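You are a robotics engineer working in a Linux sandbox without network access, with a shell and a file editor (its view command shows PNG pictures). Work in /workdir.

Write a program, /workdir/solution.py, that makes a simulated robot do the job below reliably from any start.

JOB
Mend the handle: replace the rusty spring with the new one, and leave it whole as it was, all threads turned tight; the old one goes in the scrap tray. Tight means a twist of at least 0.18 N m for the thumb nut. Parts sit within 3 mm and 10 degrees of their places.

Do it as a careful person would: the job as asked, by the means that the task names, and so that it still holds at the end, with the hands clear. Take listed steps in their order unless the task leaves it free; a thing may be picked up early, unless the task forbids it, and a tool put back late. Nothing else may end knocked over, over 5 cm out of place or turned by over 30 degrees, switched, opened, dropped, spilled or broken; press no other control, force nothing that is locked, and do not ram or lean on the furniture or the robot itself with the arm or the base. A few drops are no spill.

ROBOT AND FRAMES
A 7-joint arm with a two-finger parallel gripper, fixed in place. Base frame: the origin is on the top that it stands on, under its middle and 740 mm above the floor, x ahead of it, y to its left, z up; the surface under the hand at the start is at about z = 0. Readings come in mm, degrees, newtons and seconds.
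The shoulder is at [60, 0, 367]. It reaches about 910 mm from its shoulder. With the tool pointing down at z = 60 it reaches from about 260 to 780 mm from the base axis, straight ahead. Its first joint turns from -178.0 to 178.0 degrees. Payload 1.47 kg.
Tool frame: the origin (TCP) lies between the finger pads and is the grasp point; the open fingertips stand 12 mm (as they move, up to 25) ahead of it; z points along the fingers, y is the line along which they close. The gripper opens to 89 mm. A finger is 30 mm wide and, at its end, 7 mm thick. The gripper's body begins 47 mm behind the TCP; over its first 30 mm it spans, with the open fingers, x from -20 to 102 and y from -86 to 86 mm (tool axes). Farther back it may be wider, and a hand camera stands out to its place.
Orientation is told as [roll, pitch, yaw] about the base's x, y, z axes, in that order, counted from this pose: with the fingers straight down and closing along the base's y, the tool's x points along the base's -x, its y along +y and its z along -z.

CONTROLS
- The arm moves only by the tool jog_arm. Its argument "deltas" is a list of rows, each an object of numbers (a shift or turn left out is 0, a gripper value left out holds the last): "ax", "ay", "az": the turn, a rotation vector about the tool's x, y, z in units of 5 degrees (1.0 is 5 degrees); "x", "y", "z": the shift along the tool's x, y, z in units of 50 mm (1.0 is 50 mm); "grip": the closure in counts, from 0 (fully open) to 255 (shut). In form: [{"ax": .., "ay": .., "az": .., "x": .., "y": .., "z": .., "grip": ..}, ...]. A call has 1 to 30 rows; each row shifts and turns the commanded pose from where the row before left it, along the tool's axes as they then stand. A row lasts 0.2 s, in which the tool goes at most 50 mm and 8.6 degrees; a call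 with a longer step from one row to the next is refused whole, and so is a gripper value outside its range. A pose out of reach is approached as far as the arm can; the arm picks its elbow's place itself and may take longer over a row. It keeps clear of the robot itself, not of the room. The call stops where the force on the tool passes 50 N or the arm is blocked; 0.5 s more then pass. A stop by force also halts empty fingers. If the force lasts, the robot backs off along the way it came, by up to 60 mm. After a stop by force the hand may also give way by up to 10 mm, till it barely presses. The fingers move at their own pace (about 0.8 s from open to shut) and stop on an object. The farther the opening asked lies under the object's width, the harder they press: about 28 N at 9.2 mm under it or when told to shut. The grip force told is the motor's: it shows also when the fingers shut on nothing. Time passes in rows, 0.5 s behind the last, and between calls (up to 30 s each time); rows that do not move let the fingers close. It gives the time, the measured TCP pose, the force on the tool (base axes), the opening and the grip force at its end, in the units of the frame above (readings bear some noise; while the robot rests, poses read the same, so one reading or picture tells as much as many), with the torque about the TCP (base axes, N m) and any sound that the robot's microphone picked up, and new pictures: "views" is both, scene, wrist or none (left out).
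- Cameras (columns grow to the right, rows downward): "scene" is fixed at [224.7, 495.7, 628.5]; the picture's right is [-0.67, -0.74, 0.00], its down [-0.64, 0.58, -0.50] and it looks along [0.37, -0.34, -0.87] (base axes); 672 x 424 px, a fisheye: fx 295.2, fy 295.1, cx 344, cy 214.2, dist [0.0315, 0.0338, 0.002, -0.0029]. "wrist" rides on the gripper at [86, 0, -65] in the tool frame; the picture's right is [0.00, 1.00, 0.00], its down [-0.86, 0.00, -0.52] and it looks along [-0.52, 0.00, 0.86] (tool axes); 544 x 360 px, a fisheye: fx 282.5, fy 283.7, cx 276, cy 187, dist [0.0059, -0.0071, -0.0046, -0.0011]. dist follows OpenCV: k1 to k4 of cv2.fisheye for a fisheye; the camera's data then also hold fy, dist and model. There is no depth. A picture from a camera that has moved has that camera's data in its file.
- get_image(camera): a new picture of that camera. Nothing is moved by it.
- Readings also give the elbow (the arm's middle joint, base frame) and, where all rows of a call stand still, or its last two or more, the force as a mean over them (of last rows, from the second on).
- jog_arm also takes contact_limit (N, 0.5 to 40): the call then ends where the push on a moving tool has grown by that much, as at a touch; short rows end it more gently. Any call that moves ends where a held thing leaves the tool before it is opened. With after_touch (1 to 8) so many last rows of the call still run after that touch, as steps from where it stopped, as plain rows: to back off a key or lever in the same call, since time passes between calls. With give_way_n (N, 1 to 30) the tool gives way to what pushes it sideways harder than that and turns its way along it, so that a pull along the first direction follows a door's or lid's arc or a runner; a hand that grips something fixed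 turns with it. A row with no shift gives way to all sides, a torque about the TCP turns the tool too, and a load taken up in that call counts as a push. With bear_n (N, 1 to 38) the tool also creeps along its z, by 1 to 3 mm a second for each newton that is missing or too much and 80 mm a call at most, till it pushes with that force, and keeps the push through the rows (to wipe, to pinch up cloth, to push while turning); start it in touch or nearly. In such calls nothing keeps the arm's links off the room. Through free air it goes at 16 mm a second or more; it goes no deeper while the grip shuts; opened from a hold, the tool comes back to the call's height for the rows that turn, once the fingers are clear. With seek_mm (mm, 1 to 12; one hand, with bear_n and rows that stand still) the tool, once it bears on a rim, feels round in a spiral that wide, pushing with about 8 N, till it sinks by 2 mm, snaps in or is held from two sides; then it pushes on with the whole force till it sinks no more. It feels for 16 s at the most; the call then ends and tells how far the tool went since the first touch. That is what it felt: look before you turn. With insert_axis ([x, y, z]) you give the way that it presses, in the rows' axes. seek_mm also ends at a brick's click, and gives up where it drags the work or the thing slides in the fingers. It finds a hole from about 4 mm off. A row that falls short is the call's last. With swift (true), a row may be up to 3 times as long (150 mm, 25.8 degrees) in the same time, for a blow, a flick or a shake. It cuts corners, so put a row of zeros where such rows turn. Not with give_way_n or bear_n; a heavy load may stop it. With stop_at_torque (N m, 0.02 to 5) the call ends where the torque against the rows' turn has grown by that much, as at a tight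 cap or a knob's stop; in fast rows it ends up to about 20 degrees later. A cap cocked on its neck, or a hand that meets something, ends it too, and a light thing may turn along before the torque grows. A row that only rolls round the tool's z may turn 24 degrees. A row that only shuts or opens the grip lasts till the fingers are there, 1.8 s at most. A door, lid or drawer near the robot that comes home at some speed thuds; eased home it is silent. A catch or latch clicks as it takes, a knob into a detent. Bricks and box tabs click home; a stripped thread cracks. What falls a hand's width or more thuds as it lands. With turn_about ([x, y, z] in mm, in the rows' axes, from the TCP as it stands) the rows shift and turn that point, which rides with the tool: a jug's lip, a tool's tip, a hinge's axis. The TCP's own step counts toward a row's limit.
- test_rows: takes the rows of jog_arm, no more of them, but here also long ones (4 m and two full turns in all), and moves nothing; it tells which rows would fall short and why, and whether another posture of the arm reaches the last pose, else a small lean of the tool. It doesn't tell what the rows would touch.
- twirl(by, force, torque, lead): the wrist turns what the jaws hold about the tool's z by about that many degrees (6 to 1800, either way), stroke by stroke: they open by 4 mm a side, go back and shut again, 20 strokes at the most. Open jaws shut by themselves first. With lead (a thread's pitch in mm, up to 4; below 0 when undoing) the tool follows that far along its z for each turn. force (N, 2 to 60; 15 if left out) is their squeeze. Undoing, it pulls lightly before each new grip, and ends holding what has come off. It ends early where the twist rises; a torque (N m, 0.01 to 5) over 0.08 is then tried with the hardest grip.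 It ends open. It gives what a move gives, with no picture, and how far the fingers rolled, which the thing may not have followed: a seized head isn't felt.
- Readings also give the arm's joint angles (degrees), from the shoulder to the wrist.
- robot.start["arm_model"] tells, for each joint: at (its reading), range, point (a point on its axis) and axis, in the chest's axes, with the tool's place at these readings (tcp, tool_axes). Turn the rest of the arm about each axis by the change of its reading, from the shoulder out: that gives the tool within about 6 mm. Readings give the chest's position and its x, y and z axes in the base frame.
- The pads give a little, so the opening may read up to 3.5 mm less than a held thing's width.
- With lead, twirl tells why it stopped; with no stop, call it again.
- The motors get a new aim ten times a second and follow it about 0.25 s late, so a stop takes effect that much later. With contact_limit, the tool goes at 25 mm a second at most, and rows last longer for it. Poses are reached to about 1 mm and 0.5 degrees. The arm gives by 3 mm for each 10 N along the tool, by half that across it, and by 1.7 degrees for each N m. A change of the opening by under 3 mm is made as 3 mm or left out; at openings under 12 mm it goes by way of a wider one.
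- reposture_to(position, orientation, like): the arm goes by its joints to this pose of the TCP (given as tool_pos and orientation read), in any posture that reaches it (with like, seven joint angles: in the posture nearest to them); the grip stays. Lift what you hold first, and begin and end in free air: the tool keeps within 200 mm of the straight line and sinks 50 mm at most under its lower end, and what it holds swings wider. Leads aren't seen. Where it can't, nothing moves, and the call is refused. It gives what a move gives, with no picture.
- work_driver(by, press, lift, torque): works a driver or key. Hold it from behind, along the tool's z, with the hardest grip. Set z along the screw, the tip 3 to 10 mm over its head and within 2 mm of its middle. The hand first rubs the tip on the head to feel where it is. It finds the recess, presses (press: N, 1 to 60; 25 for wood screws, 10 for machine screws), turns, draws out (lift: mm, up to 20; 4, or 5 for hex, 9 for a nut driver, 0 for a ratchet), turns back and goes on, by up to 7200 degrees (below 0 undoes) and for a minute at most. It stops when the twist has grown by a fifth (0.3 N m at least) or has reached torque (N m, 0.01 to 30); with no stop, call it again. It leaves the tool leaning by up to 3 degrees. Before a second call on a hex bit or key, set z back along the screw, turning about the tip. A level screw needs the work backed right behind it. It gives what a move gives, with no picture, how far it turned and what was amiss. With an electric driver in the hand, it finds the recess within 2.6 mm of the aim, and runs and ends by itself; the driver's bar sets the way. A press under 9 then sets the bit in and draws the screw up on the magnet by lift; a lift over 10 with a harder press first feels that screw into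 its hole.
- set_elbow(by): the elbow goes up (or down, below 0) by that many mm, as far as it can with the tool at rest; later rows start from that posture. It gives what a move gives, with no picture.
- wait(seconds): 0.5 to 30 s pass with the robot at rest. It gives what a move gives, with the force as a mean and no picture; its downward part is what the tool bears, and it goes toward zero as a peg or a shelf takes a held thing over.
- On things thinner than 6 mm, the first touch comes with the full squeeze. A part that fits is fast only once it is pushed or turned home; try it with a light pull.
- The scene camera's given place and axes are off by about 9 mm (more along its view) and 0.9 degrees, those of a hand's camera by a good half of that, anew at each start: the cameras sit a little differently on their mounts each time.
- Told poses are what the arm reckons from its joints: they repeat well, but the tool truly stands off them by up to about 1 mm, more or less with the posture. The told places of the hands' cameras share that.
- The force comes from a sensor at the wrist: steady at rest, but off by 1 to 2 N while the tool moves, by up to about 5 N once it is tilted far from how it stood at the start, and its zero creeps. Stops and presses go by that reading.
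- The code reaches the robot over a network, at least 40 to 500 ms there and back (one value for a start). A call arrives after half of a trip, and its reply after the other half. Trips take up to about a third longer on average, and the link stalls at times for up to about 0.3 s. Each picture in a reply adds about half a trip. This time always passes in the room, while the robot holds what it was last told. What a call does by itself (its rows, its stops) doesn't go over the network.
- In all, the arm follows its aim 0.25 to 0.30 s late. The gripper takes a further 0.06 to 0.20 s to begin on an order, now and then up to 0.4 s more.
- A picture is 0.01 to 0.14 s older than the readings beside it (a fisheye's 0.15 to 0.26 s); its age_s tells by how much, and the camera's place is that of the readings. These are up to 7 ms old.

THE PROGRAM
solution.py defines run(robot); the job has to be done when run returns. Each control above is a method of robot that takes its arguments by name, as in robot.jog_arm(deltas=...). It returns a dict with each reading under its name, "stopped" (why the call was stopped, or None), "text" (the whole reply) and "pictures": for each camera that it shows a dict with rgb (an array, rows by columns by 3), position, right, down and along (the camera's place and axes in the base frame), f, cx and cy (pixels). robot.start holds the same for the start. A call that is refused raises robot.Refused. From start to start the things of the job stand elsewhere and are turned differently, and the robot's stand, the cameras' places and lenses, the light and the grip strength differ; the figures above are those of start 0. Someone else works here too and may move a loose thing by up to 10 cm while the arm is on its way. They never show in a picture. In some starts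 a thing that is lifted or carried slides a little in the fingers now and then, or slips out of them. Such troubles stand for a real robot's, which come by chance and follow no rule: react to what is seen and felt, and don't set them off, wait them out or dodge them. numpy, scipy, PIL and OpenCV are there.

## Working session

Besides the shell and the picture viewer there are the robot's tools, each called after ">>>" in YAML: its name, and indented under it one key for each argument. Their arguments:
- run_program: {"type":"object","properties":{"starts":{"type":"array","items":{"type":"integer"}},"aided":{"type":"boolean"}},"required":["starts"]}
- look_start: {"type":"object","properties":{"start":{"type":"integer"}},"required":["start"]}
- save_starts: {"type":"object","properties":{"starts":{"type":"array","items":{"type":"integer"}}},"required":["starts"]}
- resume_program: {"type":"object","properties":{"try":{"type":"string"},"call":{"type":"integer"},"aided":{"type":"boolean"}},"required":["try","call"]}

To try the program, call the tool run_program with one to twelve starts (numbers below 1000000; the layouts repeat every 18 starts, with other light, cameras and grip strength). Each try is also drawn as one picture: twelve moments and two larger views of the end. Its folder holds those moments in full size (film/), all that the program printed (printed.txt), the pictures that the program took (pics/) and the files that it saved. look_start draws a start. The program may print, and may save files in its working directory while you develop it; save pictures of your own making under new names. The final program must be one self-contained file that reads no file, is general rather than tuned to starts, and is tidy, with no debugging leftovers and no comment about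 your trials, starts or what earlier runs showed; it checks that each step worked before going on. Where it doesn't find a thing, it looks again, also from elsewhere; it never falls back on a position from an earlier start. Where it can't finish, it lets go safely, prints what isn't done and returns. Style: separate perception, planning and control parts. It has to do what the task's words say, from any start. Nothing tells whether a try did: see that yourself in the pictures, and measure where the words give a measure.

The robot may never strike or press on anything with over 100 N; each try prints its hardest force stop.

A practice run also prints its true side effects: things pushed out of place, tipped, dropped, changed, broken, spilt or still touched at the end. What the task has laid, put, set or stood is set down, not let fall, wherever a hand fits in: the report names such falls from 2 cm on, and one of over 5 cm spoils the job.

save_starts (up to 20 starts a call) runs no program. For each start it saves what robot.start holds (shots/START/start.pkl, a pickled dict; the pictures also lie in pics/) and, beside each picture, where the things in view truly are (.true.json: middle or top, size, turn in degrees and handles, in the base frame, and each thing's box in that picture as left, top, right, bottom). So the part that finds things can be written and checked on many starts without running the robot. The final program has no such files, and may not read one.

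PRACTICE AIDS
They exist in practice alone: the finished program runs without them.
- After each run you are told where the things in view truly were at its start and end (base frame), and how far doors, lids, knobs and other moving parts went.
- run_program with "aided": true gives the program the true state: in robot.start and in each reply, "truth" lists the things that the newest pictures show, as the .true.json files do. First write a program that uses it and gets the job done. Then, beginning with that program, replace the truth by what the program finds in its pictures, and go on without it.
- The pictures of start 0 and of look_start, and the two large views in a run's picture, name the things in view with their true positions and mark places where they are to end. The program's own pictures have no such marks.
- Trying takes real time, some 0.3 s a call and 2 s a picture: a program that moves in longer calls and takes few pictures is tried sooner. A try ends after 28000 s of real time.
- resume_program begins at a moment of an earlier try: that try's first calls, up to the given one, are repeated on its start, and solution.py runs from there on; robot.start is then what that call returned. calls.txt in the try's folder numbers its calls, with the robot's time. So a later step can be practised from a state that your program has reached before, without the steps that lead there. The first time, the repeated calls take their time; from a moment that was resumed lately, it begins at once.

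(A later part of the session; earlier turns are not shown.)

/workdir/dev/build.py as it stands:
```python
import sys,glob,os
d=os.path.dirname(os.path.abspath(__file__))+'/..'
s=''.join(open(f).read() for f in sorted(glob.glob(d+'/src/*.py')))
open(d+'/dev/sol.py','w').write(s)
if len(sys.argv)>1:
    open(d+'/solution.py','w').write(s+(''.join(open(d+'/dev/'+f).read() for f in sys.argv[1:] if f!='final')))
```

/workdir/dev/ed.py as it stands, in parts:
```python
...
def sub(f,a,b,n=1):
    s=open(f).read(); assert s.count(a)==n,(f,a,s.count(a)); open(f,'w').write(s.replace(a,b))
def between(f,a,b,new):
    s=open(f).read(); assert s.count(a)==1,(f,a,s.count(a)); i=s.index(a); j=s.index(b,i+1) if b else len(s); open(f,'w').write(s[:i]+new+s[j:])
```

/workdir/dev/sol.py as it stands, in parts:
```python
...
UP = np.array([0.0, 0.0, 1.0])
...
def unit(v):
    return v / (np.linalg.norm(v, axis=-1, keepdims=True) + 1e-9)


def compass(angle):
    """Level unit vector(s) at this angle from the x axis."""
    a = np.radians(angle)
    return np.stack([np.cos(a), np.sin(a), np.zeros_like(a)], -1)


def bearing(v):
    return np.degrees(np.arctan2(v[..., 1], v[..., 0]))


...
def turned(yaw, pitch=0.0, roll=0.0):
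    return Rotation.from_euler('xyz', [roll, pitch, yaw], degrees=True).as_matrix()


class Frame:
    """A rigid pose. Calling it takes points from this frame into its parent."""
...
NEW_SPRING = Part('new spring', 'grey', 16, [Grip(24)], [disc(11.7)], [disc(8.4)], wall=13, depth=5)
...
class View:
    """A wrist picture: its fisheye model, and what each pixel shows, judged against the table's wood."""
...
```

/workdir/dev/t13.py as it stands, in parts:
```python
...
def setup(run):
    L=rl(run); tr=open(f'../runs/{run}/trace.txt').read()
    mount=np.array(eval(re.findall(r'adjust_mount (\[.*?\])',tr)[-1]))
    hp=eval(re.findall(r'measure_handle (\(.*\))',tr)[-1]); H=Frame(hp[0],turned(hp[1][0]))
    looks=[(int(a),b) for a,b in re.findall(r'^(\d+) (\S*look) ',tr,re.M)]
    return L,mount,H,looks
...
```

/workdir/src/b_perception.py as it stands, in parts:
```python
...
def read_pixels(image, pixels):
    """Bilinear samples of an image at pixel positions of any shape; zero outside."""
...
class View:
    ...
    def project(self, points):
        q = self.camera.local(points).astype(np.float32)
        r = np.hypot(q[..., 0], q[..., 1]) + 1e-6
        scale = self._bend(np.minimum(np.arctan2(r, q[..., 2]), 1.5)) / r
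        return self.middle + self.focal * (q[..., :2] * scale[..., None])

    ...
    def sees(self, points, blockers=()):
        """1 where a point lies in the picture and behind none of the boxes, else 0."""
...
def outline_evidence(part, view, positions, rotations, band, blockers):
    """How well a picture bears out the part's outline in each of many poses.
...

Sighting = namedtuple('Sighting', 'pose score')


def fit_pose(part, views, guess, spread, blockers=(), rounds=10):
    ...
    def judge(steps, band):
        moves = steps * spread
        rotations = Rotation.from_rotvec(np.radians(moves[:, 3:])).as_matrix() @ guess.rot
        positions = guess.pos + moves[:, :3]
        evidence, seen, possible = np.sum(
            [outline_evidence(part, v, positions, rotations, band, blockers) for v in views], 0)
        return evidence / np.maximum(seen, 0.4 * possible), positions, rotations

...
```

```bash
cd /workdir && sed -n 1,290p src/e_job.py
```

```text
# ============================================================================================= job

TIGHT = 0.3
FOUND = 0.5


class Mender:
    """Takes the handle apart, swaps the springs and builds it up again."""

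    def __init__(self, robot):
        self.arm = Arm(robot)
        self.mount = np.zeros(6)
        self.site = None
        self.item, self.held, self.width = None, None, 0.0
        self.bad_spots = []

    # ------------------------------------------------------------------ looking and getting about

    def look(self):
        return View(self.arm.picture(), self.mount)

    def travel(self, goal):
        waypoints, shape = [goal], hand_shape(self.arm.gap)
        if self.item:
            load = self.held(self.item.part.corners)
            shape = np.vstack([shape, np.c_[load, np.zeros(len(load))]])
        if self.site:
            waypoints = route(self.site, self.arm.aim, goal, shape)
        for waypoint in waypoints:
            self.arm.move(waypoint, 25 if self.item else 35)

    def looks_from(self, poses):
        views = []
        for pose in poses:
            self.travel(pose)
            views.append(self.look())
        return views

    def sightings_of_handle(self):
        if self.arm.reply.get('pictures'):
            yield spot_handle(View(self.arm.reply, self.mount))
        for pose in search_poses(self.arm.hand):
            self.arm.move(self.arm.aim.at_height(max(340, self.arm.aim.pos[2])))
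            yield spot_handle(self.looks_from([pose])[0])

    def survey(self):
        """Find the handle, calibrate the camera on it and the table around it, and map that table."""
        for rough in filter(None, self.sightings_of_handle()):
            self.arm.move(self.arm.aim.at_height(max(330, self.arm.aim.pos[2])))
            poses = list(survey_poses(rough))
            self.arm.move(poses[0].at_height(330))
            views = self.looks_from(poses)
            self.mount, grain = calibrate_mount(views, rough.pos)
            handle = measure_handle(views, next(filter(None, map(spot_handle, views)), rough))
            if handle is None or len(grain) < 60:
                continue
            close = self.looks_from(handle_poses(handle, easy_yaw(handle.pos), (120, 0, -120), 140))
            nuts = match_nuts(views + close, handle)
            self.mount, _ = adjust_mount(views + close, np.vstack([grain, nuts, nuts]), self.mount, 0.7)
            handle = measure_handle(close, handle) or handle
            self.site = Site(handle, map_table(views, handle))
            for item in (self.site.tray, self.site.new_spring):
                item.pose = next((fit.pose for fit in self.candidates(item, views)), None)
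            return
        raise Trouble('the handle was not found')

    def candidates(self, item, views):
        """Where the views may show an item, the likeliest first."""
        site, part = self.site, item.part

        def allowed(points):
            free = site.before_leaflet(points) > 0
            for other in site.others(item):
                if other.part.colour == part.colour and other is not site.tray:
                    free &= np.linalg.norm(points - other.pose.pos, axis=-1) > 20
            return free

        supports = site.supports()[:1 if item is site.tray else None]
        spread = (6, 6, 0, 0, 0, 7) if item is site.tray else (3, 3, 2.5, 0, 0, 0 if part.round else 7)
        fits = [fit_pose(part, views, guess, spread, site.blockers(), 7)
                for guess in part_guesses(part, views, supports, site.blockers(), allowed)]
        return sorted((fit for fit in fits if fit.score > 0.3 and site.fits(part, fit.pose)), key=lambda fit: -fit.score)

    def inspect(self, item, guess):
        """Look at a spot from three sides, and note the item's pose if it is there."""
        views = self.looks_from(close_poses(self.site, guess.pos))
        fit = fit_any_pose(item.part, views, guess, self.site.blockers())
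        found = fit.score > FOUND and self.site.fits(item.part, fit.pose)
        if found:
            item.pose = resting_pose(item.part, fit.pose, item.pose or item.last_pose or guess)
        return found

    def search(self, item):
        """Look for an item whose place isn't known: in its seat, then all round the handle."""
        site = self.site
        item.lose()
        self.arm.grip(89)
        if item.seat and self.inspect(item, item.seat):
            return
        for shift in (0, -170, 170):
            views = self.looks_from(survey_poses(site.handle @ Frame([shift, -abs(shift) / 3, 0])))
            site.tray.pose = next((fit.pose for fit in self.candidates(site.tray, views)), site.tray.pose)
            if item is site.tray and item.pose is not None:
                return
            for candidate in self.candidates(item, views)[:3]:
                if self.inspect(item, candidate.pose):
                    return
        raise NotFound(f'the {item.part.name} was not found')

    def locate(self, item):
        """Make sure of an item's pose: look where it was last, then everywhere."""
        if item.pose is None or not self.inspect(item, item.pose):
            self.search(item)

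    def fit_in_seat(self, item, doubt):
        """Look at the handle from three sides, and fit the item near its seat."""
        self.arm.grip(70)
        views = self.looks_from(handle_poses(self.site.handle, self.site.work_yaw(), (-45, 45, 0), TRAVEL_HEIGHTS[0]))
        blockers = self.site.fixture if item.part is NEW_SPRING else ()
        return fit_pose(item.part, views, item.seat, (doubt, doubt, 1.5, 0, 0, 0 if item.part.round else 3), blockers)

    def confirm_seated(self, item):
        fit = self.fit_in_seat(item, 1.5)
        item.pose = fit.pose
        seated = fit.score > 0.35 and item.at(item.seat, 3) and abs(wrap(fit.pose.yaw - item.seat.yaw)) < 9
        item.pose = item.seat
        if not seated:
            item.lose()
            raise Trouble(f'the {item.part.name} is not seen in its place')

    # ------------------------------------------------------------------------- taking and putting

    def clasp(self, item, width):
        """Shut the fingers on an item and note how it lies in them."""
        self.arm.grip(width - 12)
        if not -5 < self.arm.gap - width < 3:
            item.lose()
            raise Trouble(f'the fingers missed the {item.part.name}')
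        self.hold(item, width)

    def hold(self, item, width):
        self.item, self.held, self.width = item, self.arm.hand.inverse() @ item.pose, width
        item.lose()

    def release(self, spare=12):
        item, self.item = self.item, None
        item.pose = self.arm.hand @ self.held
        self.arm.grip(self.width + spare)
        self.arm.rise(HOVER)

    def fingers_empty(self):
        return self.arm.gap < self.width - 7

    def check_grip(self):
        if self.fingers_empty():
            raise Dropped(f'the {self.item.part.name} is no longer in the fingers')

    def check_hold(self):
        """See that the part still lies in the fingers as it was taken, and measure just how."""
        part, view = self.item.part, self.look()
        self.check_grip()
        expected = view.hand @ self.held
        fit = fit_pose(part, [view], expected, (2.5, 2.5, 0, 0, 0, 0 if part.round else 3))
        slid = abs(view.hand.local(fit.pose.pos)[0] - self.held.pos[0])
        if fit.score < 0.4 or slid > (1.8 if part is NUT else 3):
            raise Trouble(f'the {part.name} has slid in the fingers')
        self.held = view.hand.inverse() @ fit.pose

    def drag(self, item, hand, shift):
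        """Draw an item along under the shut fingertips."""
        arm = self.arm
        arm.grip(0)
        self.travel(backed_off(hand))
        if not arm.move(hand.shifted(5 * UP), step=5, touch=6) and arm.move(hand.shifted(-5 * UP), step=2, touch=3):
            arm.move(arm.aim.shifted(-1.5 * UP), step=2)
            arm.move(arm.aim.shifted(shift), step=4, touch=15)
            item.pose = item.pose.shifted(shift)
        arm.move(backed_off(arm.aim.shifted(3 * UP)), step=8)
        arm.move(arm.aim.at_height(max(TRAVEL_HEIGHTS[0], arm.aim.pos[2])))
        arm.grip(70)

    def find_grasp(self, item):
        """Plan a grasp, first drawing the item into the open if there is no room for one."""
        for _ in range(4):
            grasp = plan_grasp(self.site, item)
            if grasp:
                return grasp
            drag = plan_drag(self.site, item)
            if drag is None:
                break
            self.drag(item, *drag)
            self.locate(item)
        item.lose()
        raise Trouble(f'there is no room to grip the {item.part.name}')

    def hover_over(self, item):
        """Bring the open hand over a loose item. Returns the grasp, corrected by a close look."""
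        part = item.part
        for _ in range(4):
            if item.pose is None:
                self.search(item)
            grasp = self.find_grasp(item)
            self.arm.grip(grasp.gap)
            self.travel(backed_off(grasp.hand))
            spread = (2.5, 2.5, 0, 0, 0, 0 if part.round else 4)
            fit = fit_pose(part, [self.look()], item.pose, spread, self.site.blockers())
            if fit.score > 0.9 * FOUND:
                hand, item.pose = fit.pose @ item.pose.inverse() @ grasp.hand, fit.pose
                return grasp._replace(hand=hand)
            item.lose()
        raise Trouble(f'the {part.name} was not seen from close by')

    def pinch_height(self, hand, width, margin=-0.4):
        """Feel for what a thin plate lies on, and stand so that the shut fingertips are `margin` above it.

        Returns how far above its expected height that support was met.
        """
        def lengthening():
            return finger_length(width) - finger_length(self.arm.gap)

        short = self.arm.feel_down(backed_off(hand, -lengthening() - 3), early=5)
        above = float((self.arm.hand.pos - hand.pos) @ hand.rot[:, 2]) + lengthening()
        self.arm.move(backed_off(hand, above + margin if short > 0.7 else -1), step=2)
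        return above

    def pick_up(self, item):
        """Take a loose item from wherever it lies."""
        arm, part = self.arm, item.part
        hand, width, _ = self.hover_over(item)
        arm.settle(backed_off(hand, HOVER - 10))
        short = arm.feel_down(hand) if part.round else self.pinch_height(hand, width)
        if short > 3:
            self.site.bumps.append(hand)
            item.lose()
            raise Trouble(f'the fingers met something beside the {part.name}')
        shift, on_handle = way_out(self.site, item), item.pose.pos[2] > 60
        self.clasp(item, width)
        if shift.any():
            arm.move(arm.aim.shifted(shift + 3 * UP), step=4, touch=8)
        if on_handle:
            self.lift_off()
        else:
            arm.rise(HOVER)

    def lift_off(self):
        """Draw the held part straight up, clear of the spindle and the studs."""
        item, aim = self.item, self.arm.aim
        if self.arm.move(aim.at_height(max(TRAVEL_HEIGHTS[0], aim.pos[2] + 15)), step=5, touch=15):
            self.release()
            item.lose()
            raise Trouble(f'the {item.part.name} stuck on its way up')

    def take_from_seat(self, item):
        """Lift the bridge plate, the tongue or a spring off the handle."""
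        arm, part, hand = self.arm, item.part, hand_for_seat(self.site, item)
        arm.grip(part.width + 10)
        self.travel(hand.at_height(TRAVEL_HEIGHTS[0]))
        arm.settle(hand.at_height(TRAVEL_HEIGHTS[0] - 8))
        if part is BRIDGE:
            short = self.pinch_height(hand, part.width, margin=1.3)
        else:
            short = arm.feel_down(backed_off(hand, -1 if part is TONGUE else 0))
        if short > 3:
            item.lose()
            raise Trouble(f'the fingers met something above the {part.name}')
        self.clasp(item, part.width)
        self.lift_off()

    def set_down(self, hand):
        """Lower the held part until it stands, and let go. False if something is in the way."""
        self.travel(backed_off(hand))
        if self.arm.feel_down(backed_off(hand, -7), early=11) > (16 if hand.tilt < 5 else 22):
            self.arm.rise(HOVER)
            return False
        self.check_grip()
        self.release()
        return True

    def park(self):
        """Set the held part down on a free spot of the table."""
        item, part = self.item, self.item.part
        for _ in range(4):
            spots = free_spots(self.site, part, self.bad_spots)
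            hand = plan_set_down(self.site, part, self.held, self.width, spots, 0)
            if hand is None:
                break
            if self.set_down(hand):
                item.pose = item.pose.at_height(part.rest(item.pose.rot))
                return
            self.bad_spots.append(hand.pos)
```

```bash
cd /workdir && sed -n 290,540p src/e_job.py
```

```text
            self.bad_spots.append(hand.pos)
        raise Trouble(f'no free spot was found for the {part.name}')

    def fetch(self, item):
        """Take a located item in the usual grip, by way of free spots if it lies badly for that."""
        for _ in range(6):
            known_way_up = item.stands_on_table() or not item.part.hub
            self.pick_up(item)
            hand = seated_hand(self.site, item.part, item.seat, self.held)
            if known_way_up and held_squarely(item.part, self.held) and strain(hand) < 5:
                return
            self.park()
            self.locate(item)
        raise Trouble(f'the {item.part.name} could not be taken squarely')

    def lower_into(self, seat):
        """Thread the held part over the spindle or the studs until it lies at seat.

        A round part is touched down spot by spot, as a steady push would shove it up in the
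        fingers; a plate is borne down and moved round till it sinks.
        """
        arm, part = self.arm, self.item.part
        pin_top = max(b.frame.pos[2] + b.half[2] for b in self.site.fixture if part.hull(seat.local(b.frame.pos)) < 0)
        stroke = pin_top - (seat.pos[2] - part.stand)
        self.travel(seated_hand(self.site, part, seat, self.held).at_height(TRAVEL_HEIGHTS[0]))
        self.check_hold()
        if part.round:
            tries = [(Frame(offset), None) for offset in probing_offsets(1.0 if part is NUT else 2.0)]
        else:
            tries = [(Frame(rot=turned(twist)), width) for twist, width in ((0, 4), (1, 6), (-1, 6), (0, 9))]
        for change, width in tries:
            hand = seated_hand(self.site, part, seat, self.held) @ change
            arm.settle(backed_off(hand, stroke + 5))
            short = arm.feel_down(backed_off(hand, -3), early=5) - 3
            for _ in range(2):
                if width and short > 2.5:
                    arm.seek(width)
                    short = arm.feel_down(arm.hand.at_height(hand.pos[2] - 3), early=stroke + 4) - 3
            self.check_grip()
            if -2.5 < short <= 2.5:
                return
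            arm.move(arm.aim.at_height(hand.pos[2] + stroke + 5), step=5, touch=15)
            if short < 0:
                break
        raise Trouble(f'the {part.name} did not go into its place')

    # ------------------------------------------------------------------------------------ threads

    def turn_nut(self, **arguments):
        """One call of twirl. Returns how far the fingers rolled and why they stopped."""
        rolled, stopped = self.arm.twirl(**arguments)
        if self.arm.gap < NUT.width - 7:
            raise Trouble('the thumb nut is not on its stud')
        self.arm.move(self.arm.hand.levelled())
        return rolled, stopped

    def unscrew(self, nut):
        arm = self.arm
        hand = seated_hand(self.site, NUT, nut.pose, usual_grip(NUT).inverse())
        nut.lose()
        arm.grip(NUT.width + 16)
        self.travel(hand.at_height(TRAVEL_HEIGHTS[0]))
        arm.settle(hand.at_height(TRAVEL_HEIGHTS[0] - 4))
        if arm.feel_down(hand) > 3:
            raise Trouble('the fingers met something beside the thumb nut')
        for _ in range(6):
            if 'come off' in self.turn_nut(by=-1800, lead=-THREAD_PITCH, force=25)[1]:
                nut.pose = arm.hand @ usual_grip(NUT).inverse()
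                self.clasp(nut, NUT.width)
                self.lift_off()
                return
        raise Trouble('the thumb nut did not come off')

    def screw_down(self, nut):
        """Turn the nut that the hand has just set on its stud until it is tight."""
        self.item, total = None, 0.0
        for _ in range(6):
            rolled, stopped = self.turn_nut(by=1800, lead=THREAD_PITCH, force=15, torque=TIGHT)
            total += rolled
            if 'torque asked' in stopped:
                break
        self.arm.move(self.arm.aim.at_height(TRAVEL_HEIGHTS[0]), step=8)
        if 'torque asked' not in stopped or total < 0.7 * 360 * THREAD_LENGTH / THREAD_PITCH:
            raise Trouble('the thumb nut did not run down its thread')
        self.confirm_seated(nut)

    # -------------------------------------------------------------------------------------- steps

    def on_stud(self, nut):
        lift = nut.pose.pos[2] - nut.seat.pos[2]
        return apart(nut.pose.pos, nut.seat.pos) < 3 and -3 < lift < THREAD_LENGTH + 3 and nut.pose.tilt < 12

    def take(self, item):
        """Get an item into the hand from the handle, or from wherever it has fallen."""
        if item.part is NUT and self.on_stud(item):
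            self.unscrew(item)
        elif item.at(item.seat):
            self.take_from_seat(item)
        else:
            self.pick_up(item)

    def take_off(self, item):
        if not item.stands_on_table():
            self.take(item)
            self.park()

    def scrap(self, item):
        site = self.site
        if site.in_tray(item.pose) and plan_grasp(site, item) is None:
            return
        self.take(item)
        for _ in range(3):
            spots = [(site.tray.pose.pos, 0)]
            hand = plan_set_down(site, item.part, self.held, self.width, spots, TRAY_FLOOR, site.tray)
            if hand is None:
                break
            self.travel(hand.at_height(TRAVEL_HEIGHTS[0]))
            seen = next((fit.pose for fit in self.candidates(site.tray, [self.look()])), None)
            if seen is None:
                break
            moved, site.tray.pose = apart(seen.pos, site.tray.pose.pos), seen
            if moved < 8 and self.set_down(hand):
                self.locate(item)
                if site.in_tray(item.pose):
                    return
                break
        site.tray.lose()
        raise Trouble('the rusty spring did not get into the scrap tray')

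    def centre_spring(self, spring):
        """Push the seated spring to the middle by two grips across each other, between the studs."""
        arm, width = self.arm, spring.part.width
        for turn in (45, -45):
            hand = hand_for_seat(self.site, spring) @ Frame(UP, turned(turn))
            arm.grip(width + 12)
            self.travel(hand.at_height(TRAVEL_HEIGHTS[0]))
            arm.settle(hand.at_height(TRAVEL_HEIGHTS[0] - 20))
            if arm.feel_down(hand) < 3:
                arm.settle(hand)
                self.clasp(spring, width)
                self.release()
            arm.move(arm.aim.at_height(TRAVEL_HEIGHTS[0]), step=8)

    def fit_spring(self, spring):
        self.locate(spring)
        if not spring.at(spring.seat, 8):
            self.fetch(spring)
            self.lower_into(spring.seat)
            self.release()
        for allowed in (1.5, 2.3, 2.3):
            fit = self.fit_in_seat(spring, 2.5)
            spring.pose = fit.pose
            if fit.score < 0.35 or not spring.at(spring.seat, 8):
                break
            if apart(spring.pose.pos, spring.seat.pos) < allowed:
                return
            self.centre_spring(spring)
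        spring.lose()
        raise Trouble('the new spring does not stand in the middle of its seat')

    def fit_plate(self, item):
        self.locate(item)
        if not item.at(item.seat):
            self.fetch(item)
            self.lower_into(item.seat)
            self.release(10)
        self.confirm_seated(item)

    def fit_nut(self, nut):
        self.locate(nut)
        if self.on_stud(nut):
            self.unscrew(nut)
            self.park()
            self.locate(nut)
        self.fetch(nut)
        self.lower_into(nut.seat.shifted(THREAD_LENGTH * UP))
        self.screw_down(nut)

    def recover(self, trouble):
        """After a failed step: have the hand empty and above the work."""
        arm = self.arm
        if self.item and (isinstance(trouble, Dropped) or self.fingers_empty()):
            self.item.lose(arm.hand @ self.held)
            self.item = None
        if not self.item and (arm.reply['grasp_force'] > 1 or arm.gap < 30):
            arm.grip(max(arm.gap + 8, 34))
        if arm.hand.pos[2] < TRAVEL_HEIGHTS[0] - 2:
            with contextlib.suppress(Cramped):
                arm.move(backed_off(arm.aim, min(HOVER, TRAVEL_HEIGHTS[0] - arm.hand.pos[2])), step=5, touch=20)
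                arm.move(arm.aim.at_height(TRAVEL_HEIGHTS[0]), step=5, touch=20)
        if isinstance(trouble, Cramped):
            arm.relax()
        if self.item:
            self.park()

    def find_lost(self, needed):
        """Search for whatever is lost; only the loss of the needed items holds up the work."""
        for item in self.site.items:
            if item.pose is None:
                with contextlib.nullcontext() if item in needed else contextlib.suppress(NotFound):
                    self.search(item)

    def attempt(self, step, item, tries=8):
        trouble = None
        for _ in range(tries):
            try:
                if trouble:
                    self.recover(trouble)
                self.find_lost(needed=(item, self.site.tray) if step == self.scrap else (item,))
                step(item)
                return
            except Trouble as new:
                print(f'{item.part.name}: {new}')
                trouble = new
        raise trouble

    def steps(self):
        site = self.site
        stack = (*site.nuts, site.bridge, site.tongue)
        return ([(f'take off the {item.part.name}', self.take_off, item) for item in stack]
                + [('put the rusty spring in the scrap tray', self.scrap, site.old_spring),
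                   ('fit the new spring', self.fit_spring, site.new_spring)]
                + [(f'refit the {item.part.name}', self.fit_plate, item) for item in (site.tongue, site.bridge)]
                + [('screw the thumb nut tight', self.fit_nut, nut) for nut in site.nuts])

    def withdraw(self):
        self.arm.move(self.arm.aim.at_height(max(TRAVEL_HEIGHTS[2], self.arm.aim.pos[2])))


def run(robot):
    mender, left = Mender(robot), ['find the handle', 'mend it']
    try:
        mender.survey()
        steps = mender.steps()
        left = [name for name, _, _ in steps]
        for name, step, item in steps:
            mender.attempt(step, item)
            left.remove(name)
        mender.withdraw()
        print('The handle is mended.')
    except (Trouble, robot.Refused) as trouble:
        print(f'Stopped because {trouble}. Not done: {"; ".join(left)}.')
        try:
            mender.recover(trouble)
            mender.withdraw()
        except (Trouble, robot.Refused) as further:
            print(f'The hand could not be cleared: {further}.')
```

```bash
cd /workdir && cat dev/t13.py; echo ------; cat dev/t18.py; echo ------; cat dev/t19.py; echo -----; cat dev/t20.py; echo ----; cat dev/drop.py; echo; cat dev/rec.py; cat dev/ed.py; ls runs
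```

```text
from dv import *
import re,sys
def setup(run):
    L=rl(run); tr=open(f'../runs/{run}/trace.txt').read()
    mount=np.array(eval(re.findall(r'adjust_mount (\[.*?\])',tr)[-1]))
    hp=eval(re.findall(r'measure_handle (\(.*\))',tr)[-1]); H=Frame(hp[0],turned(hp[1][0]))
    looks=[(int(a),b) for a,b in re.findall(r'^(\d+) (\S*look) ',tr,re.M)]
    return L,mount,H,looks
if __name__=='__main__':
    L,mount,H,looks=setup('017_start35')
    ids=[i for i,n in looks if 200<i<245 and 'search/look' in n]; print(ids)
    V=[View(L[i][2],mount) for i in ids]
    P=Frame([429,324,8])
    ims=[crop(L[i][2],v,OLD_SPRING,P,200,str(i)) for i,v in zip(ids,V) if v.sees(P.pos[None])[0]]
    raw=[]
    for i,v in zip(ids,V):
        if v.sees(P.pos[None])[0]:
            c=v.project(P.pos); raw.append(cv2.resize(cv2.getRectSubPix(L[i][2]['pictures']['wrist']['rgb'][:,:,::-1].copy(),(50,50),tuple(map(float,c))),(200,200),interpolation=cv2.INTER_CUBIC))
    red=[cv2.cvtColor(cv2.resize((cv2.getRectSubPix(v.kinds['red'],(50,50),tuple(map(float,v.project(P.pos))))*255).astype(np.uint8),(200,200)),8) for v in V if v.sees(P.pos[None])[0]]
    cv2.imwrite('/tmp/a.png',np.vstack([np.hstack(raw[:7]),np.hstack(red[:7])]))
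    print(fit_pose(OLD_SPRING,V[:7],P,(3,3,2.5,0,0,0)).score)
------
from t13 import *
L,mount,H,looks=setup('021_start36')
P=np.array([473,174,11.7])
for ids in ([261,263,265,267,269,271,273],[257],[265],[267]):
    V=[View(L[i][2],mount) for i in ids]
    f=fit_any_pose(NEW_SPRING,V,Frame(P-3*UP),()); print(ids,f.score,f.pose.pos,f.pose.rot[:,2]*10)
    for yaw in range(0,180,30):
        f=fit_pose(NEW_SPRING,V,Frame(P,turned(yaw,90)),(2,2,0,0,0,12)); print('   ',round(f.score,2),f.pose.pos,round(bearing(f.pose.rot[:,2])),end='')
    print()
------
from t13 import *
L,mount,H,looks=setup('021_start36')
site=Site(H,map_table([View(L[i][2],mount) for i,n in looks[:7]],H))
V=[View(L[i][2],mount) for i in [261,263,265,267,269,271,273]]
for g in part_guesses(NEW_SPRING,V,site.supports(),site.blockers(),lambda p:site.before_leaflet(p)>0):
    t=time.time(); f=fit_any_pose(NEW_SPRING,V,g,site.blockers()); print(H.local(g.pos),round(f.score,2),H.local(f.pose.pos),round(f.pose.tilt),site.fits(NEW_SPRING,f.pose),round(time.time()-t,1))
-----
from t13 import *
np.set_printoptions(precision=2)
L,mount,H,looks=setup('021_start36')
P=Frame([473.3,174.3,11.5],turned(-28,90))
def coil(v,P,pitch,hand,R=10.5):
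    eye=P.local(v.camera.pos); a=bearing(eye)+np.linspace(-45,45,5)[:,None]; z=np.linspace(-7,7,15)[None]
    pts=R*compass(a)+z[...,None]*UP
    l=read_pixels(v.light,v.project(P(pts))); l=l-l.mean(1,keepdims=True)
    return np.mean(l*np.exp(1j*(2*np.pi*z/pitch-hand*np.radians(a))))
V=[View(L[i][2],mount) for i in [257,261,263,265,267,269,271,273]]
for pitch in (3.5,4,4.3,4.6,5,5.4,6,7):
    print(pitch,[round(float(np.mean([abs(coil(v,P,pitch,h)) for v in V])),3) for h in (-1,0,1)])
ims=[]
for i,v in zip([257,261,263,265,267,269,271,273],V): ims.append(crop(L[i][2],v,NEW_SPRING,P,260))
L,mount,H,looks=setup('017_start19')
for i,n in [x for x in looks if x[1].startswith('fit_spring')][:5]:
    v=View(L[i][2],mount); t=truth(L[i][2],'new spring')[0]; Q=Frame(t['centre']); c=v.project(Q.pos)
    print(i,[[round(float(abs(coil(v,Q,p,h))),2) for p in (4,4.6,5.4)] for h in (-1,0,1)])
    ims.append(cv2.resize(cv2.getRectSubPix(L[i][2]['pictures']['wrist']['rgb'][:,:,::-1].copy(),(80,80),tuple(map(float,c))),(260,260),interpolation=cv2.INTER_CUBIC))
cv2.imwrite('/tmp/a.png',np.vstack([np.hstack(ims[:5]),np.hstack(ims[8:13])]))
----


# ---- development: practise recovery by letting go of carried parts at random
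_DROPS=[]; _RNG=None; _P=0.13
_get0=_Rec.__getattr__
def _get(s,name):
    f=_get0(s,name)
    if name!='jog_arm': return f
    def g(**k):
        global _RNG
        if _RNG is None: _RNG=np.random.default_rng(int(abs(np.sum(s.start['pictures']['wrist']['rgb'].astype(int))))+_SEED)
        last=_LOG[-1][2]; rows=k['deltas']; fr=_sys._getframe(1); m=None
        while fr:
            if isinstance(fr.f_locals.get('self'),Mender): m=fr.f_locals['self']; break
            fr=fr.f_back
        path=sum(np.linalg.norm([r.get(a,0) for a in 'xyz']) for r in rows)*50
        if m and m.item and path>25 and 'x' in rows[0] and len(_DROPS)<7 and _RNG.random()<_P:
            _DROPS.append(1)
            j=int(_RNG.integers(len(rows))); rows=[dict(r) for r in rows[:j+3]]; rows[j]['grip']=int((88.9-last['finger_gap']-12)/.349)
            _w('   # INJECT',m.item.part.name); f(**{**k,'deltas':rows}); r=dict(f(deltas=[dict(grip=215),{},{}]))
            r['stopped']='the held thing left the tool'; _LOG[-1][2]['stopped']=r['stopped']; return r
        return f(**k)
    return g
_Rec.__getattr__=_get
_SEED=1



# ---- development recorder (not part of the final program)
import pickle as _pk, traceback as _tb, time as _tm, sys as _sys
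_LOG=[]; _F=None
def _w(*a):
    global _F
    if _F is None: _F=open('trace.txt','w')
    print(*a,file=_F,flush=True)
class _Rec:
    def __init__(s,r): s.r=r; s.start=r.start; s.Refused=r.Refused; s.n=0; s.keep('start',{},r.start)
    def keep(s,name,k,r):
        c={x:y for x,y in r.items() if x!='pictures'}; c['pictures']={}
        for cam,p in (r.get('pictures') or {}).items():
            if cam=='wrist': c['pictures'][cam]={**p,'rgb':cv2.imencode('.png',p['rgb'])[1]}
        _LOG.append((name,k,c))
        f=_sys._getframe(2); st=[]
        while f: 
            if f.f_code.co_name not in('_call','f','<module>','run','_run0','attempt','looks_from','picture') and f.f_globals is globals(): st.append(f.f_code.co_name)
            f=f.f_back
        ex=[l for l in r.get('text','').split('\n') if l.startswith(('stopped','fingers rolled','sound','out of')) or 'heard' in l or 'reach' in l]
        kk={a:b for a,b in k.items() if a!='deltas'}
        _w(len(_LOG)-1,'/'.join(st[::-1]),'t%.0f'%r['time_s'],r['tool_pos'],r['orientation'],'F',r['contact_force'],'g',r['finger_gap'],'j',[round(x) for x in r['joint angles']],kk or '',' | '.join(ex)[:200])
    def __getattr__(s,name):
        def f(**k):
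            try: r=getattr(s.r,name)(**k)
            except s.Refused as e: _w('REFUSED',name,e); raise
            s.keep(name,k,r); return r
        return f
def _spy(name,fmt):
    g=globals()[name]
    def f(*a,**k):
        t=_tm.time(); r=g(*a,**k); m=fmt(a,r)
        if m: _w('   #',name,m,'%.1fs'%(_tm.time()-t))
        return r
    globals()[name]=f
def _p(F): return None if F is None else (np.round(F.pos,1).tolist(),np.round(F.angles,1).tolist())
_spy('fit_pose',lambda a,r: None if len(a)>5 and a[5]==6 or a[0] is NUT and tuple(a[3][:3])==(1.5,1.5,0) else f'{a[0].name} n{len(a[1])} {_p(r.pose)} d{np.round(r.pose.pos-a[2].pos,1).tolist()} s{r.score:.2f}')
_spy('calibrate_mount',lambda a,r: f'{np.round(r[0],2).tolist()} {len(r[1])}')
_spy('adjust_mount',lambda a,r: f'{np.round(r[0],2).tolist()} {len(r[1])}/{len(a[1])}' if len(a[0])>7 else None)
_spy('measure_handle',lambda a,r: str(_p(r)))
_spy('spot_handle',lambda a,r: str(_p(r)))
_spy('plan_grasp',lambda a,r: str(r and (_p(r.hand),r.gap)))
_spy('plan_set_down',lambda a,r: str(_p(r)))
_run0=run
def run(robot):
    try: _run0(_Rec(robot))
    except Exception: _w(_tb.format_exc()); print(_tb.format_exc()[-250:])
    finally: _pk.dump(_LOG,open('log.pkl','wb'))
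A,B,C,D,E=[f'/workdir/src/{x}.py' for x in('a_model','b_perception','c_planning','d_control','e_job')]
def sub(f,a,b,n=1):
    s=open(f).read(); assert s.count(a)==n,(f,a,s.count(a)); open(f,'w').write(s.replace(a,b))
def between(f,a,b,new):
    s=open(f).read(); assert s.count(a)==1,(f,a,s.count(a)); i=s.index(a); j=s.index(b,i+1) if b else len(s); open(f,'w').write(s[:i]+new+s[j:])
002_start1
003_start2
004_start2
005_start2
006_start2
007_start2
008_start2
009_start2
010_start2
011_start0
011_start13
011_start15
011_start17
011_start3
011_start5
011_start6
013_start20
013_start23
014_start19
014_start22
014_start25
014_start26
014_start27
014_start28
014_start29
014_start30
015_start19
015_start20
015_start22
015_start23
015_start25
015_start26
015_start27
015_start28
015_start29
015_start30
016_start19
016_start27
017_start19
017_start21
017_start22
017_start26
017_start28
017_start29
017_start30
017_start33
017_start35
017_start42
019_start22
019_start35
019_start36
019_start38
020_start26
020_start36
021_start26
021_start36
```

View /tmp/a.png

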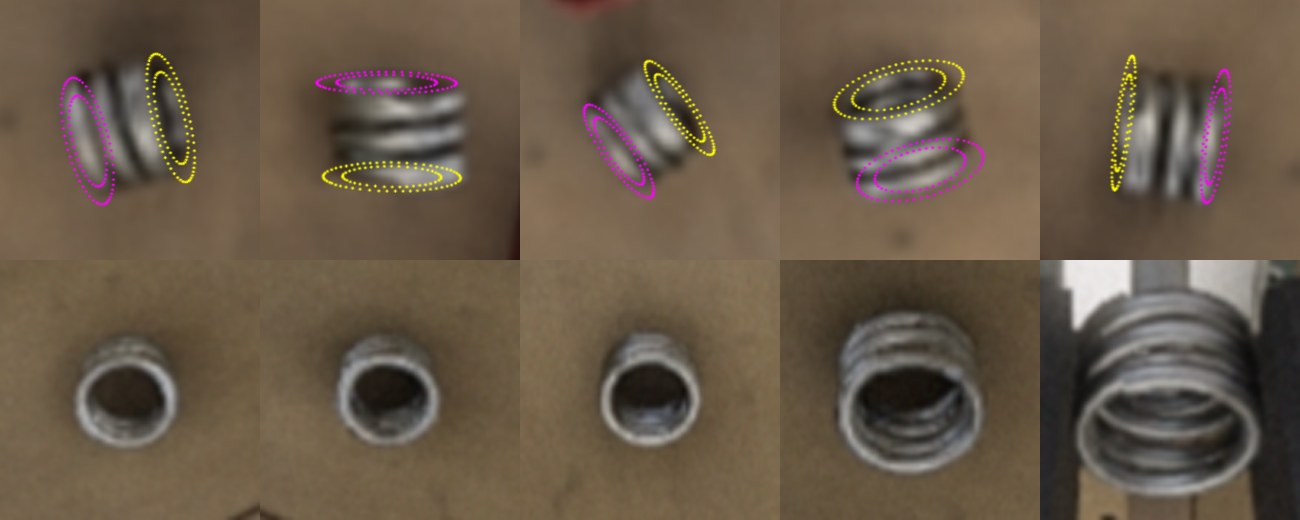

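```bash
cd /workdir && cat > /tmp/e.py <<'EOF'
import sys; sys.path.insert(0,'/workdir/dev')
from ed import *
sub(B,'''Sighting = namedtuple('Sighting', 'pose score')
''','''def coil_evidence(part, view, positions, rotations, blockers):
    """The same for the coils of a spring seen from its side: its wall is striped across its axis."""
    eye = unit(np.einsum('nji,nj->ni', rotations, view.camera.pos - positions))
    around, along = (np.ravel(a) for a in np.meshgrid([-30, 0, 30], np.linspace(-0.35, 0.35, 8) * part.height))
    outward = compass(bearing(eye)[:, None] + around)
    points, to_base = part.radius * outward + along[:, None] * UP, rotations.transpose(0, 2, 1)

    def change(step):
        a, b = (read_pixels(view.light, view.project((points + s) @ to_base + positions[:, None])) for s in (step, -step))
        return np.abs(a - b).mean(1)

    across_wire, along_wire = change(1.2 * UP), change(1.2 * np.cross(UP, outward))
    side_on = len(around) * 2 * np.clip((0.7 - np.abs(eye[:, 2])) / 0.25, 0, 1)
    weight = side_on * view.sees(points[0] @ to_base[0] + positions[0], blockers).mean()
    return weight * 1.5 * (across_wire - along_wire) / (across_wire + along_wire + 0.1), weight, side_on


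Sighting = namedtuple('Sighting', 'pose score')
''')
sub(B,'''        evidence, seen, possible = np.sum(
            [outline_evidence(part, v, positions, rotations, band, blockers) for v in views], 0)
''','''        clues = [outline_evidence(part, view, positions, rotations, band, blockers) for view in views]
        if part is NEW_SPRING and guess.tilt > 45:
            clues += [coil_evidence(part, view, positions, rotations, blockers) for view in views]
        evidence, seen, possible = np.sum(clues, 0)
''')
EOF
python3 /tmp/e.py && python3 dev/build.py && cd dev && python3 t18.py && python3 t19.py
```

```text
[261, 263, 265, 267, 269, 271, 273] 0.44076503423370095 [473.4 173.4  15.6] [-8.9  4.5  0.4]
    0.38 [472.9 174.5  11.7] -23    0.37 [473.3 174.4  11.7] -19    0.16 [471.8 176.   11.7] 34    0.35 [472.  173.8  11.7] 138    0.38 [472.  172.8  11.7] 147    0.39 [472.9 174.5  11.7] 156
[257] 0.5323043590872228 [472.6 172.8  13.5] [-9.   4.   1.9]
    0.51 [472.  172.7  11.7] -21    0.51 [472.2 172.8  11.7] -21    0.34 [476.4 174.6  11.7] 64    0.45 [475.5 177.1  11.7] 139    0.51 [472.  172.7  11.7] 158    0.52 [472.  172.6  11.7] 158
[265] 0.48167813415127403 [471.6 177.7   5.6] [-6.4  4.2  6.5]
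    0.42 [472.4 173.7  11.7] -19    0.33 [475.6 174.   11.7] 40    0.34 [475.1 175.1  11.7] 61    0.36 [472.8 175.6  11.7] 124    0.39 [472.7 175.1  11.7] 140    0.43 [472.4 173.7  11.7] 161
[267] 0.6112263956353187 [473.3 175.5   8.3] [ 9.  -4.3 -0.8]
    0.54 [472.9 174.9  11.7] -25    0.54 [473.  174.9  11.7] -25    0.44 [474.3 178.9  11.7] -13    0.44 [471.8 175.   11.7] 143    0.54 [472.9 175.   11.7] 154    0.54 [472.9 174.9  11.7] 154
[-119.2  -72.7    8. ] 0.44 [-116.2  -71.3   15.6] 87 True 4.4
[-92.2 -32.2   8. ] 0.34 [-90.3 -28.7   7.1] 43 False 4.3
[84.8 27.8  8. ] 0.22 [84.  28.4  5.4] 22 False 4.1
[-94.2 -31.2  16. ] 0.32 [-96.  -27.9  10.1] 45 False 3.7
[73.3 -0.2 69. ] 0.45 [72.6  0.5 66.4] 33 False 3.6
[76.8 27.3 16. ] 0.2 [77.6 28.  13.3] 27 False 3.8
```

```bash
cd /workdir/dev && cat > t21.py <<'EOF'
from t13 import *
import sol
np.set_printoptions(precision=2,suppress=True,linewidth=200)
L,mount,H,looks=setup('021_start36')
print([(i,n) for i,n in looks if i>245])
P=Frame([473.0,174.3,11.7],turned(-25,90))
ids=[i for i,n in looks if i>245 and i<300]
ims=[];g=[]
for i in ids:
    v=View(L[i][2],mount)
    if not v.sees(P.pos[None])[0]: continue
    a=outline_evidence(NEW_SPRING,v,P.pos[None],P.rot[None],0.9,()); b=coil_evidence(NEW_SPRING,v,P.pos[None],P.rot[None],())
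    print(i,round(np.linalg.norm(v.camera.pos-P.pos)),np.ravel(a),a[0]/a[1],np.ravel(b),b[0]/(b[1]+1e-6))
    c=tuple(map(float,v.project(P.pos))); s=int(40*282/np.linalg.norm(v.camera.pos-P.pos))
    ims.append(cv2.resize(cv2.getRectSubPix(L[i][2]['pictures']['wrist']['rgb'][:,:,::-1].copy(),(s,s),c),(180,180),interpolation=cv2.INTER_CUBIC))
    g.append(cv2.cvtColor(cv2.resize((cv2.getRectSubPix(v.kinds['grey'],(s,s),c)*255).astype(np.uint8),(180,180)),8))
cv2.imwrite('/tmp/a.png',np.vstack([np.hstack(ims[:9]),np.hstack(g[:9])]))
EOF
python3 t21.py
```

```text
[(247, 'locate/search/inspect/look'), (249, 'locate/search/look'), (251, 'locate/search/look'), (253, 'locate/search/look'), (255, 'locate/search/look'), (257, 'locate/search/look'), (259, 'locate/search/look'), (261, 'locate/search/look'), (263, 'locate/search/look'), (265, 'locate/search/look'), (267, 'locate/search/look'), (269, 'locate/search/look'), (271, 'locate/search/look'), (273, 'locate/search/look'), (275, 'locate/search/look'), (277, 'locate/search/look'), (279, 'locate/search/look'), (281, 'locate/search/look'), (283, 'locate/search/look'), (285, 'locate/search/look'), (287, 'locate/search/look'), (289, 'locate/search/look'), (292, 'locate/search/inspect/look'), (294, 'locate/search/inspect/look'), (296, 'locate/search/inspect/look'), (298, 'locate/search/look'), (300, 'locate/search/look'), (302, 'locate/search/look'), (304, 'locate/search/look'), (306, 'locate/search/look'), (308, 'locate/search/look'), (310, 'locate/search/look'), (312, 'locate/search/look'), (314, 'locate/search/look'), (316, 'locate/search/look'), (318, 'locate/search/look'), (320, 'locate/search/look'), (322, 'locate/search/look'), (324, 'locate/search/look'), (326, 'locate/search/look'), (328, 'locate/search/look'), (330, 'locate/search/look'),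 (332, 'locate/search/look'), (334, 'locate/search/look'), (336, 'locate/search/look'), (338, 'locate/search/look')]
249 347 [26.91 79.   79.  ] [0.34] [10.04 48.   48.  ] [0.21]
251 339 [26.19 79.   79.  ] [0.33] [-5.57 48.   48.  ] [-0.12]
253 342 [24.53 79.   79.  ] [0.31] [ 3.37 48.   48.  ] [0.07]
255 395 [27.07 79.   79.  ] [0.34] [ 1.19 48.   48.  ] [0.02]
257 301 [24.69 79.   79.  ] [0.31] [24.77 48.   48.  ] [0.52]
261 290 [25.74 79.   79.  ] [0.33] [20.68 48.   48.  ] [0.43]
263 348 [22.04 79.   79.  ] [0.28] [-1.7 48.  48. ] [-0.04]
265 286 [29.99 89.78 89.78] [0.33] [15.32 48.   48.  ] [0.32]
267 268 [30.05 79.   79.  ] [0.38] [26.08 48.   48.  ] [0.54]
269 298 [26.69 79.   79.  ] [0.34] [31.54 48.   48.  ] [0.66]
271 376 [14.91 79.   79.  ] [0.19] [ 8.11 48.   48.  ] [0.17]
273 290 [22.95 79.   79.  ] [0.29] [23.02 48.   48.  ] [0.48]
275 271 [27.36 79.   79.  ] [0.35] [21.99 48.   48.  ] [0.46]
277 401 [26.88 79.   79.  ] [0.34] [ 2.93 48.   48.  ] [0.06]
281 425 [18.3 79.  79. ] [0.23] [-0.66 48.   48.  ] [-0.01]
289 346 [19.77 79.   79.  ] [0.25] [13.94 48.   48.  ] [0.29]
292 290 [21.9  70.14 83.96] [0.31] [ 3.59 44.   48.  ] [0.08]
294 249 [37.31 93.94 93.94] [0.4] [26.03 48.   48.  ] [0.54]
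298 346 [27.77 79.   79.  ] [0.35] [11.87 48.   48.  ] [0.25]
```

View /tmp/a.png

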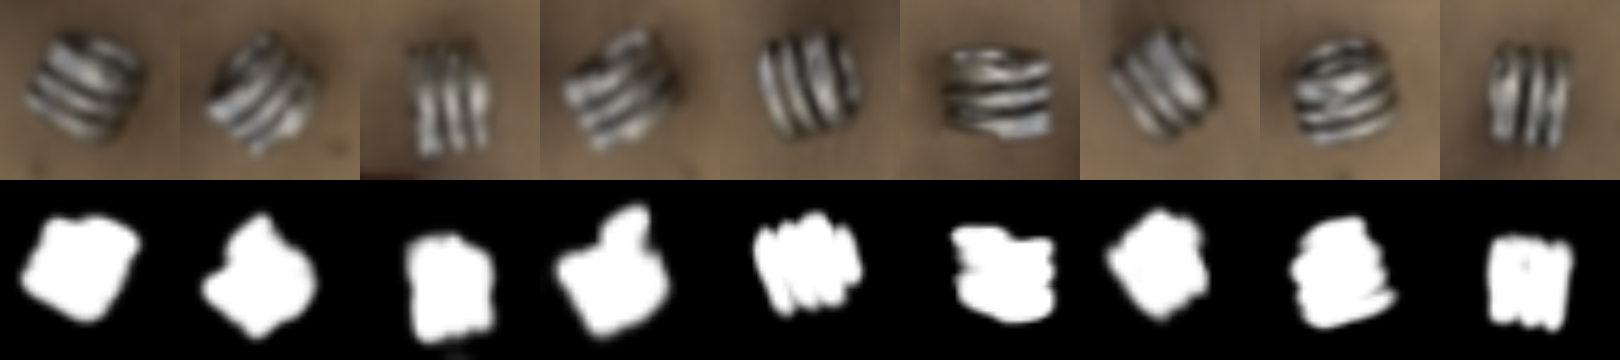

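```bash
cd /workdir && cat > /tmp/e.py <<'EOF'
import sys; sys.path.insert(0,'/workdir/dev')
from ed import *
between(B,'def coil_evidence','Sighting = namedtuple','''def coil_evidence(part, view, positions, rotations, blockers):
    """The same for the coils of a spring seen from its side: it is grey, and striped across its axis."""
    eye = unit(np.einsum('nji,nj->ni', rotations, view.camera.pos - positions))[:, None]
    wire = unit(np.cross(UP, eye))
    axis = np.cross(eye, wire)
    across, along = (a.reshape(-1, 1) for a in np.meshgrid(np.linspace(-7, 7, 5), np.linspace(-6, 6, 9)))
    points, to_base = across * wire + along * axis, rotations.transpose(0, 2, 1)

    def read(image, step):
        return read_pixels(image, view.project((points + step) @ to_base + positions[:, None]))

    stripes, streaks = (np.mean((read(view.light, s) - read(view.light, -s)) ** 2, 1) for s in (axis, wire))
    evidence = (stripes - streaks) / (stripes + streaks + 0.02) * read(view.kinds[part.colour], 0).mean(1)
    side_on = 2 * len(along) * np.clip((0.85 - np.abs(eye[:, 0, 2])) / 0.25, 0, 1)
    weight = side_on * view.sees(points[0] @ to_base[0] + positions[0], blockers).mean()
    return weight * evidence, weight, side_on


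''')
EOF
python3 /tmp/e.py && python3 dev/build.py && cd dev && python3 t21.py | tail -19 && python3 t18.py && python3 t19.py
```

```text
249 347 [26.91 79.   79.  ] [0.34] [30.49 90.   90.  ] [0.34]
251 339 [26.19 79.   79.  ] [0.33] [26.58 90.   90.  ] [0.3]
253 342 [24.53 79.   79.  ] [0.31] [13.78 90.   90.  ] [0.15]
255 395 [27.07 79.   79.  ] [0.34] [21.54 90.   90.  ] [0.24]
257 301 [24.69 79.   79.  ] [0.31] [53.84 90.   90.  ] [0.6]
261 290 [25.74 79.   79.  ] [0.33] [43.03 90.   90.  ] [0.48]
263 348 [22.04 79.   79.  ] [0.28] [35.66 90.   90.  ] [0.4]
265 286 [29.99 89.78 89.78] [0.33] [38.15 90.   90.  ] [0.42]
267 268 [30.05 79.   79.  ] [0.38] [49.26 90.   90.  ] [0.55]
269 298 [26.69 79.   79.  ] [0.34] [44.83 90.   90.  ] [0.5]
271 376 [14.91 79.   79.  ] [0.19] [27.23 90.   90.  ] [0.3]
273 290 [22.95 79.   79.  ] [0.29] [49.51 90.   90.  ] [0.55]
275 271 [27.36 79.   79.  ] [0.35] [52.71 90.   90.  ] [0.59]
277 401 [26.88 79.   79.  ] [0.34] [28.81 90.   90.  ] [0.32]
281 425 [18.3 79.  79. ] [0.23] [ 1.99 90.   90.  ] [0.02]
289 346 [19.77 79.   79.  ] [0.25] [28.49 90.   90.  ] [0.32]
292 290 [21.9  70.14 83.96] [0.31] [27.06 90.   90.  ] [0.3]
294 249 [37.31 93.94 93.94] [0.4] [51.61 90.   90.  ] [0.57]
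298 346 [27.77 79.   79.  ] [0.35] [23. 90. 90.] [0.26]
[261, 263, 265, 267, 269, 271, 273] 0.4617957458311303 [473.8 174.6  14.3] [-8.9  4.5  0.5]
    0.43 [473.5 174.5  11.7] -25    0.43 [473.4 174.4  11.7] -23    0.42 [473.5 174.3  11.7] -22    0.38 [473.2 174.7  11.7] 141    0.43 [473.7 174.8  11.7] 151    0.43 [473.5 174.6  11.7] 154
[257] 0.5536160997649622 [471.8 174.3   8.1] [-9.1  3.9  0.8]
    0.52 [473.3 174.2  11.7] -22    0.52 [473.9 173.5  11.7] -19    0.51 [473.8 173.5  11.7] -18    0.48 [475.1 176.3  11.7] 141    0.52 [473.1 174.6  11.7] 151    0.53 [473.2 174.2  11.7] 157
[265] 0.5099105954875608 [470.7 176.4   6.9] [-6.4  4.   6.5]
    0.47 [472.5 175.6  11.7] -27    0.47 [472.5 175.7  11.7] -27    0.43 [473.5 174.8  11.7] -16    0.36 [474.8 175.6  11.7] 130    0.47 [472.6 175.6  11.7] 151    0.47 [472.6 175.6  11.7] 152
[267] 0.6072002023282136 [474.1 177.2   7.7] [-9.1  4.1  0.7]
    0.56 [474.2 176.2  11.7] -24    0.52 [473.3 173.7  11.7] -22    0.55 [474.2 176.4  11.7] -22    0.49 [474.  175.9  11.7] 144    0.56 [474.1 176.1  11.7] 154    0.56 [474.1 176.2  11.7] 154
[-119.2  -72.7    8. ] 0.46 [-117.4  -71.9   14.4] 87 True 4.2
[-92.2 -32.2   8. ] 0.34 [-90.3 -28.7   7.1] 43 False 4.3
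[84.8 27.8  8. ] 0.22 [84.  28.4  5.4] 22 False 4.7
[-94.2 -31.2  16. ] 0.32 [-96.  -27.9  10.1] 45 False 4.4
[73.3 -0.2 69. ] 0.45 [72.6  0.5 66.4] 33 False 4.4
[76.8 27.3 16. ] 0.2 [77.6 28.  13.3] 27 False 4.4
```

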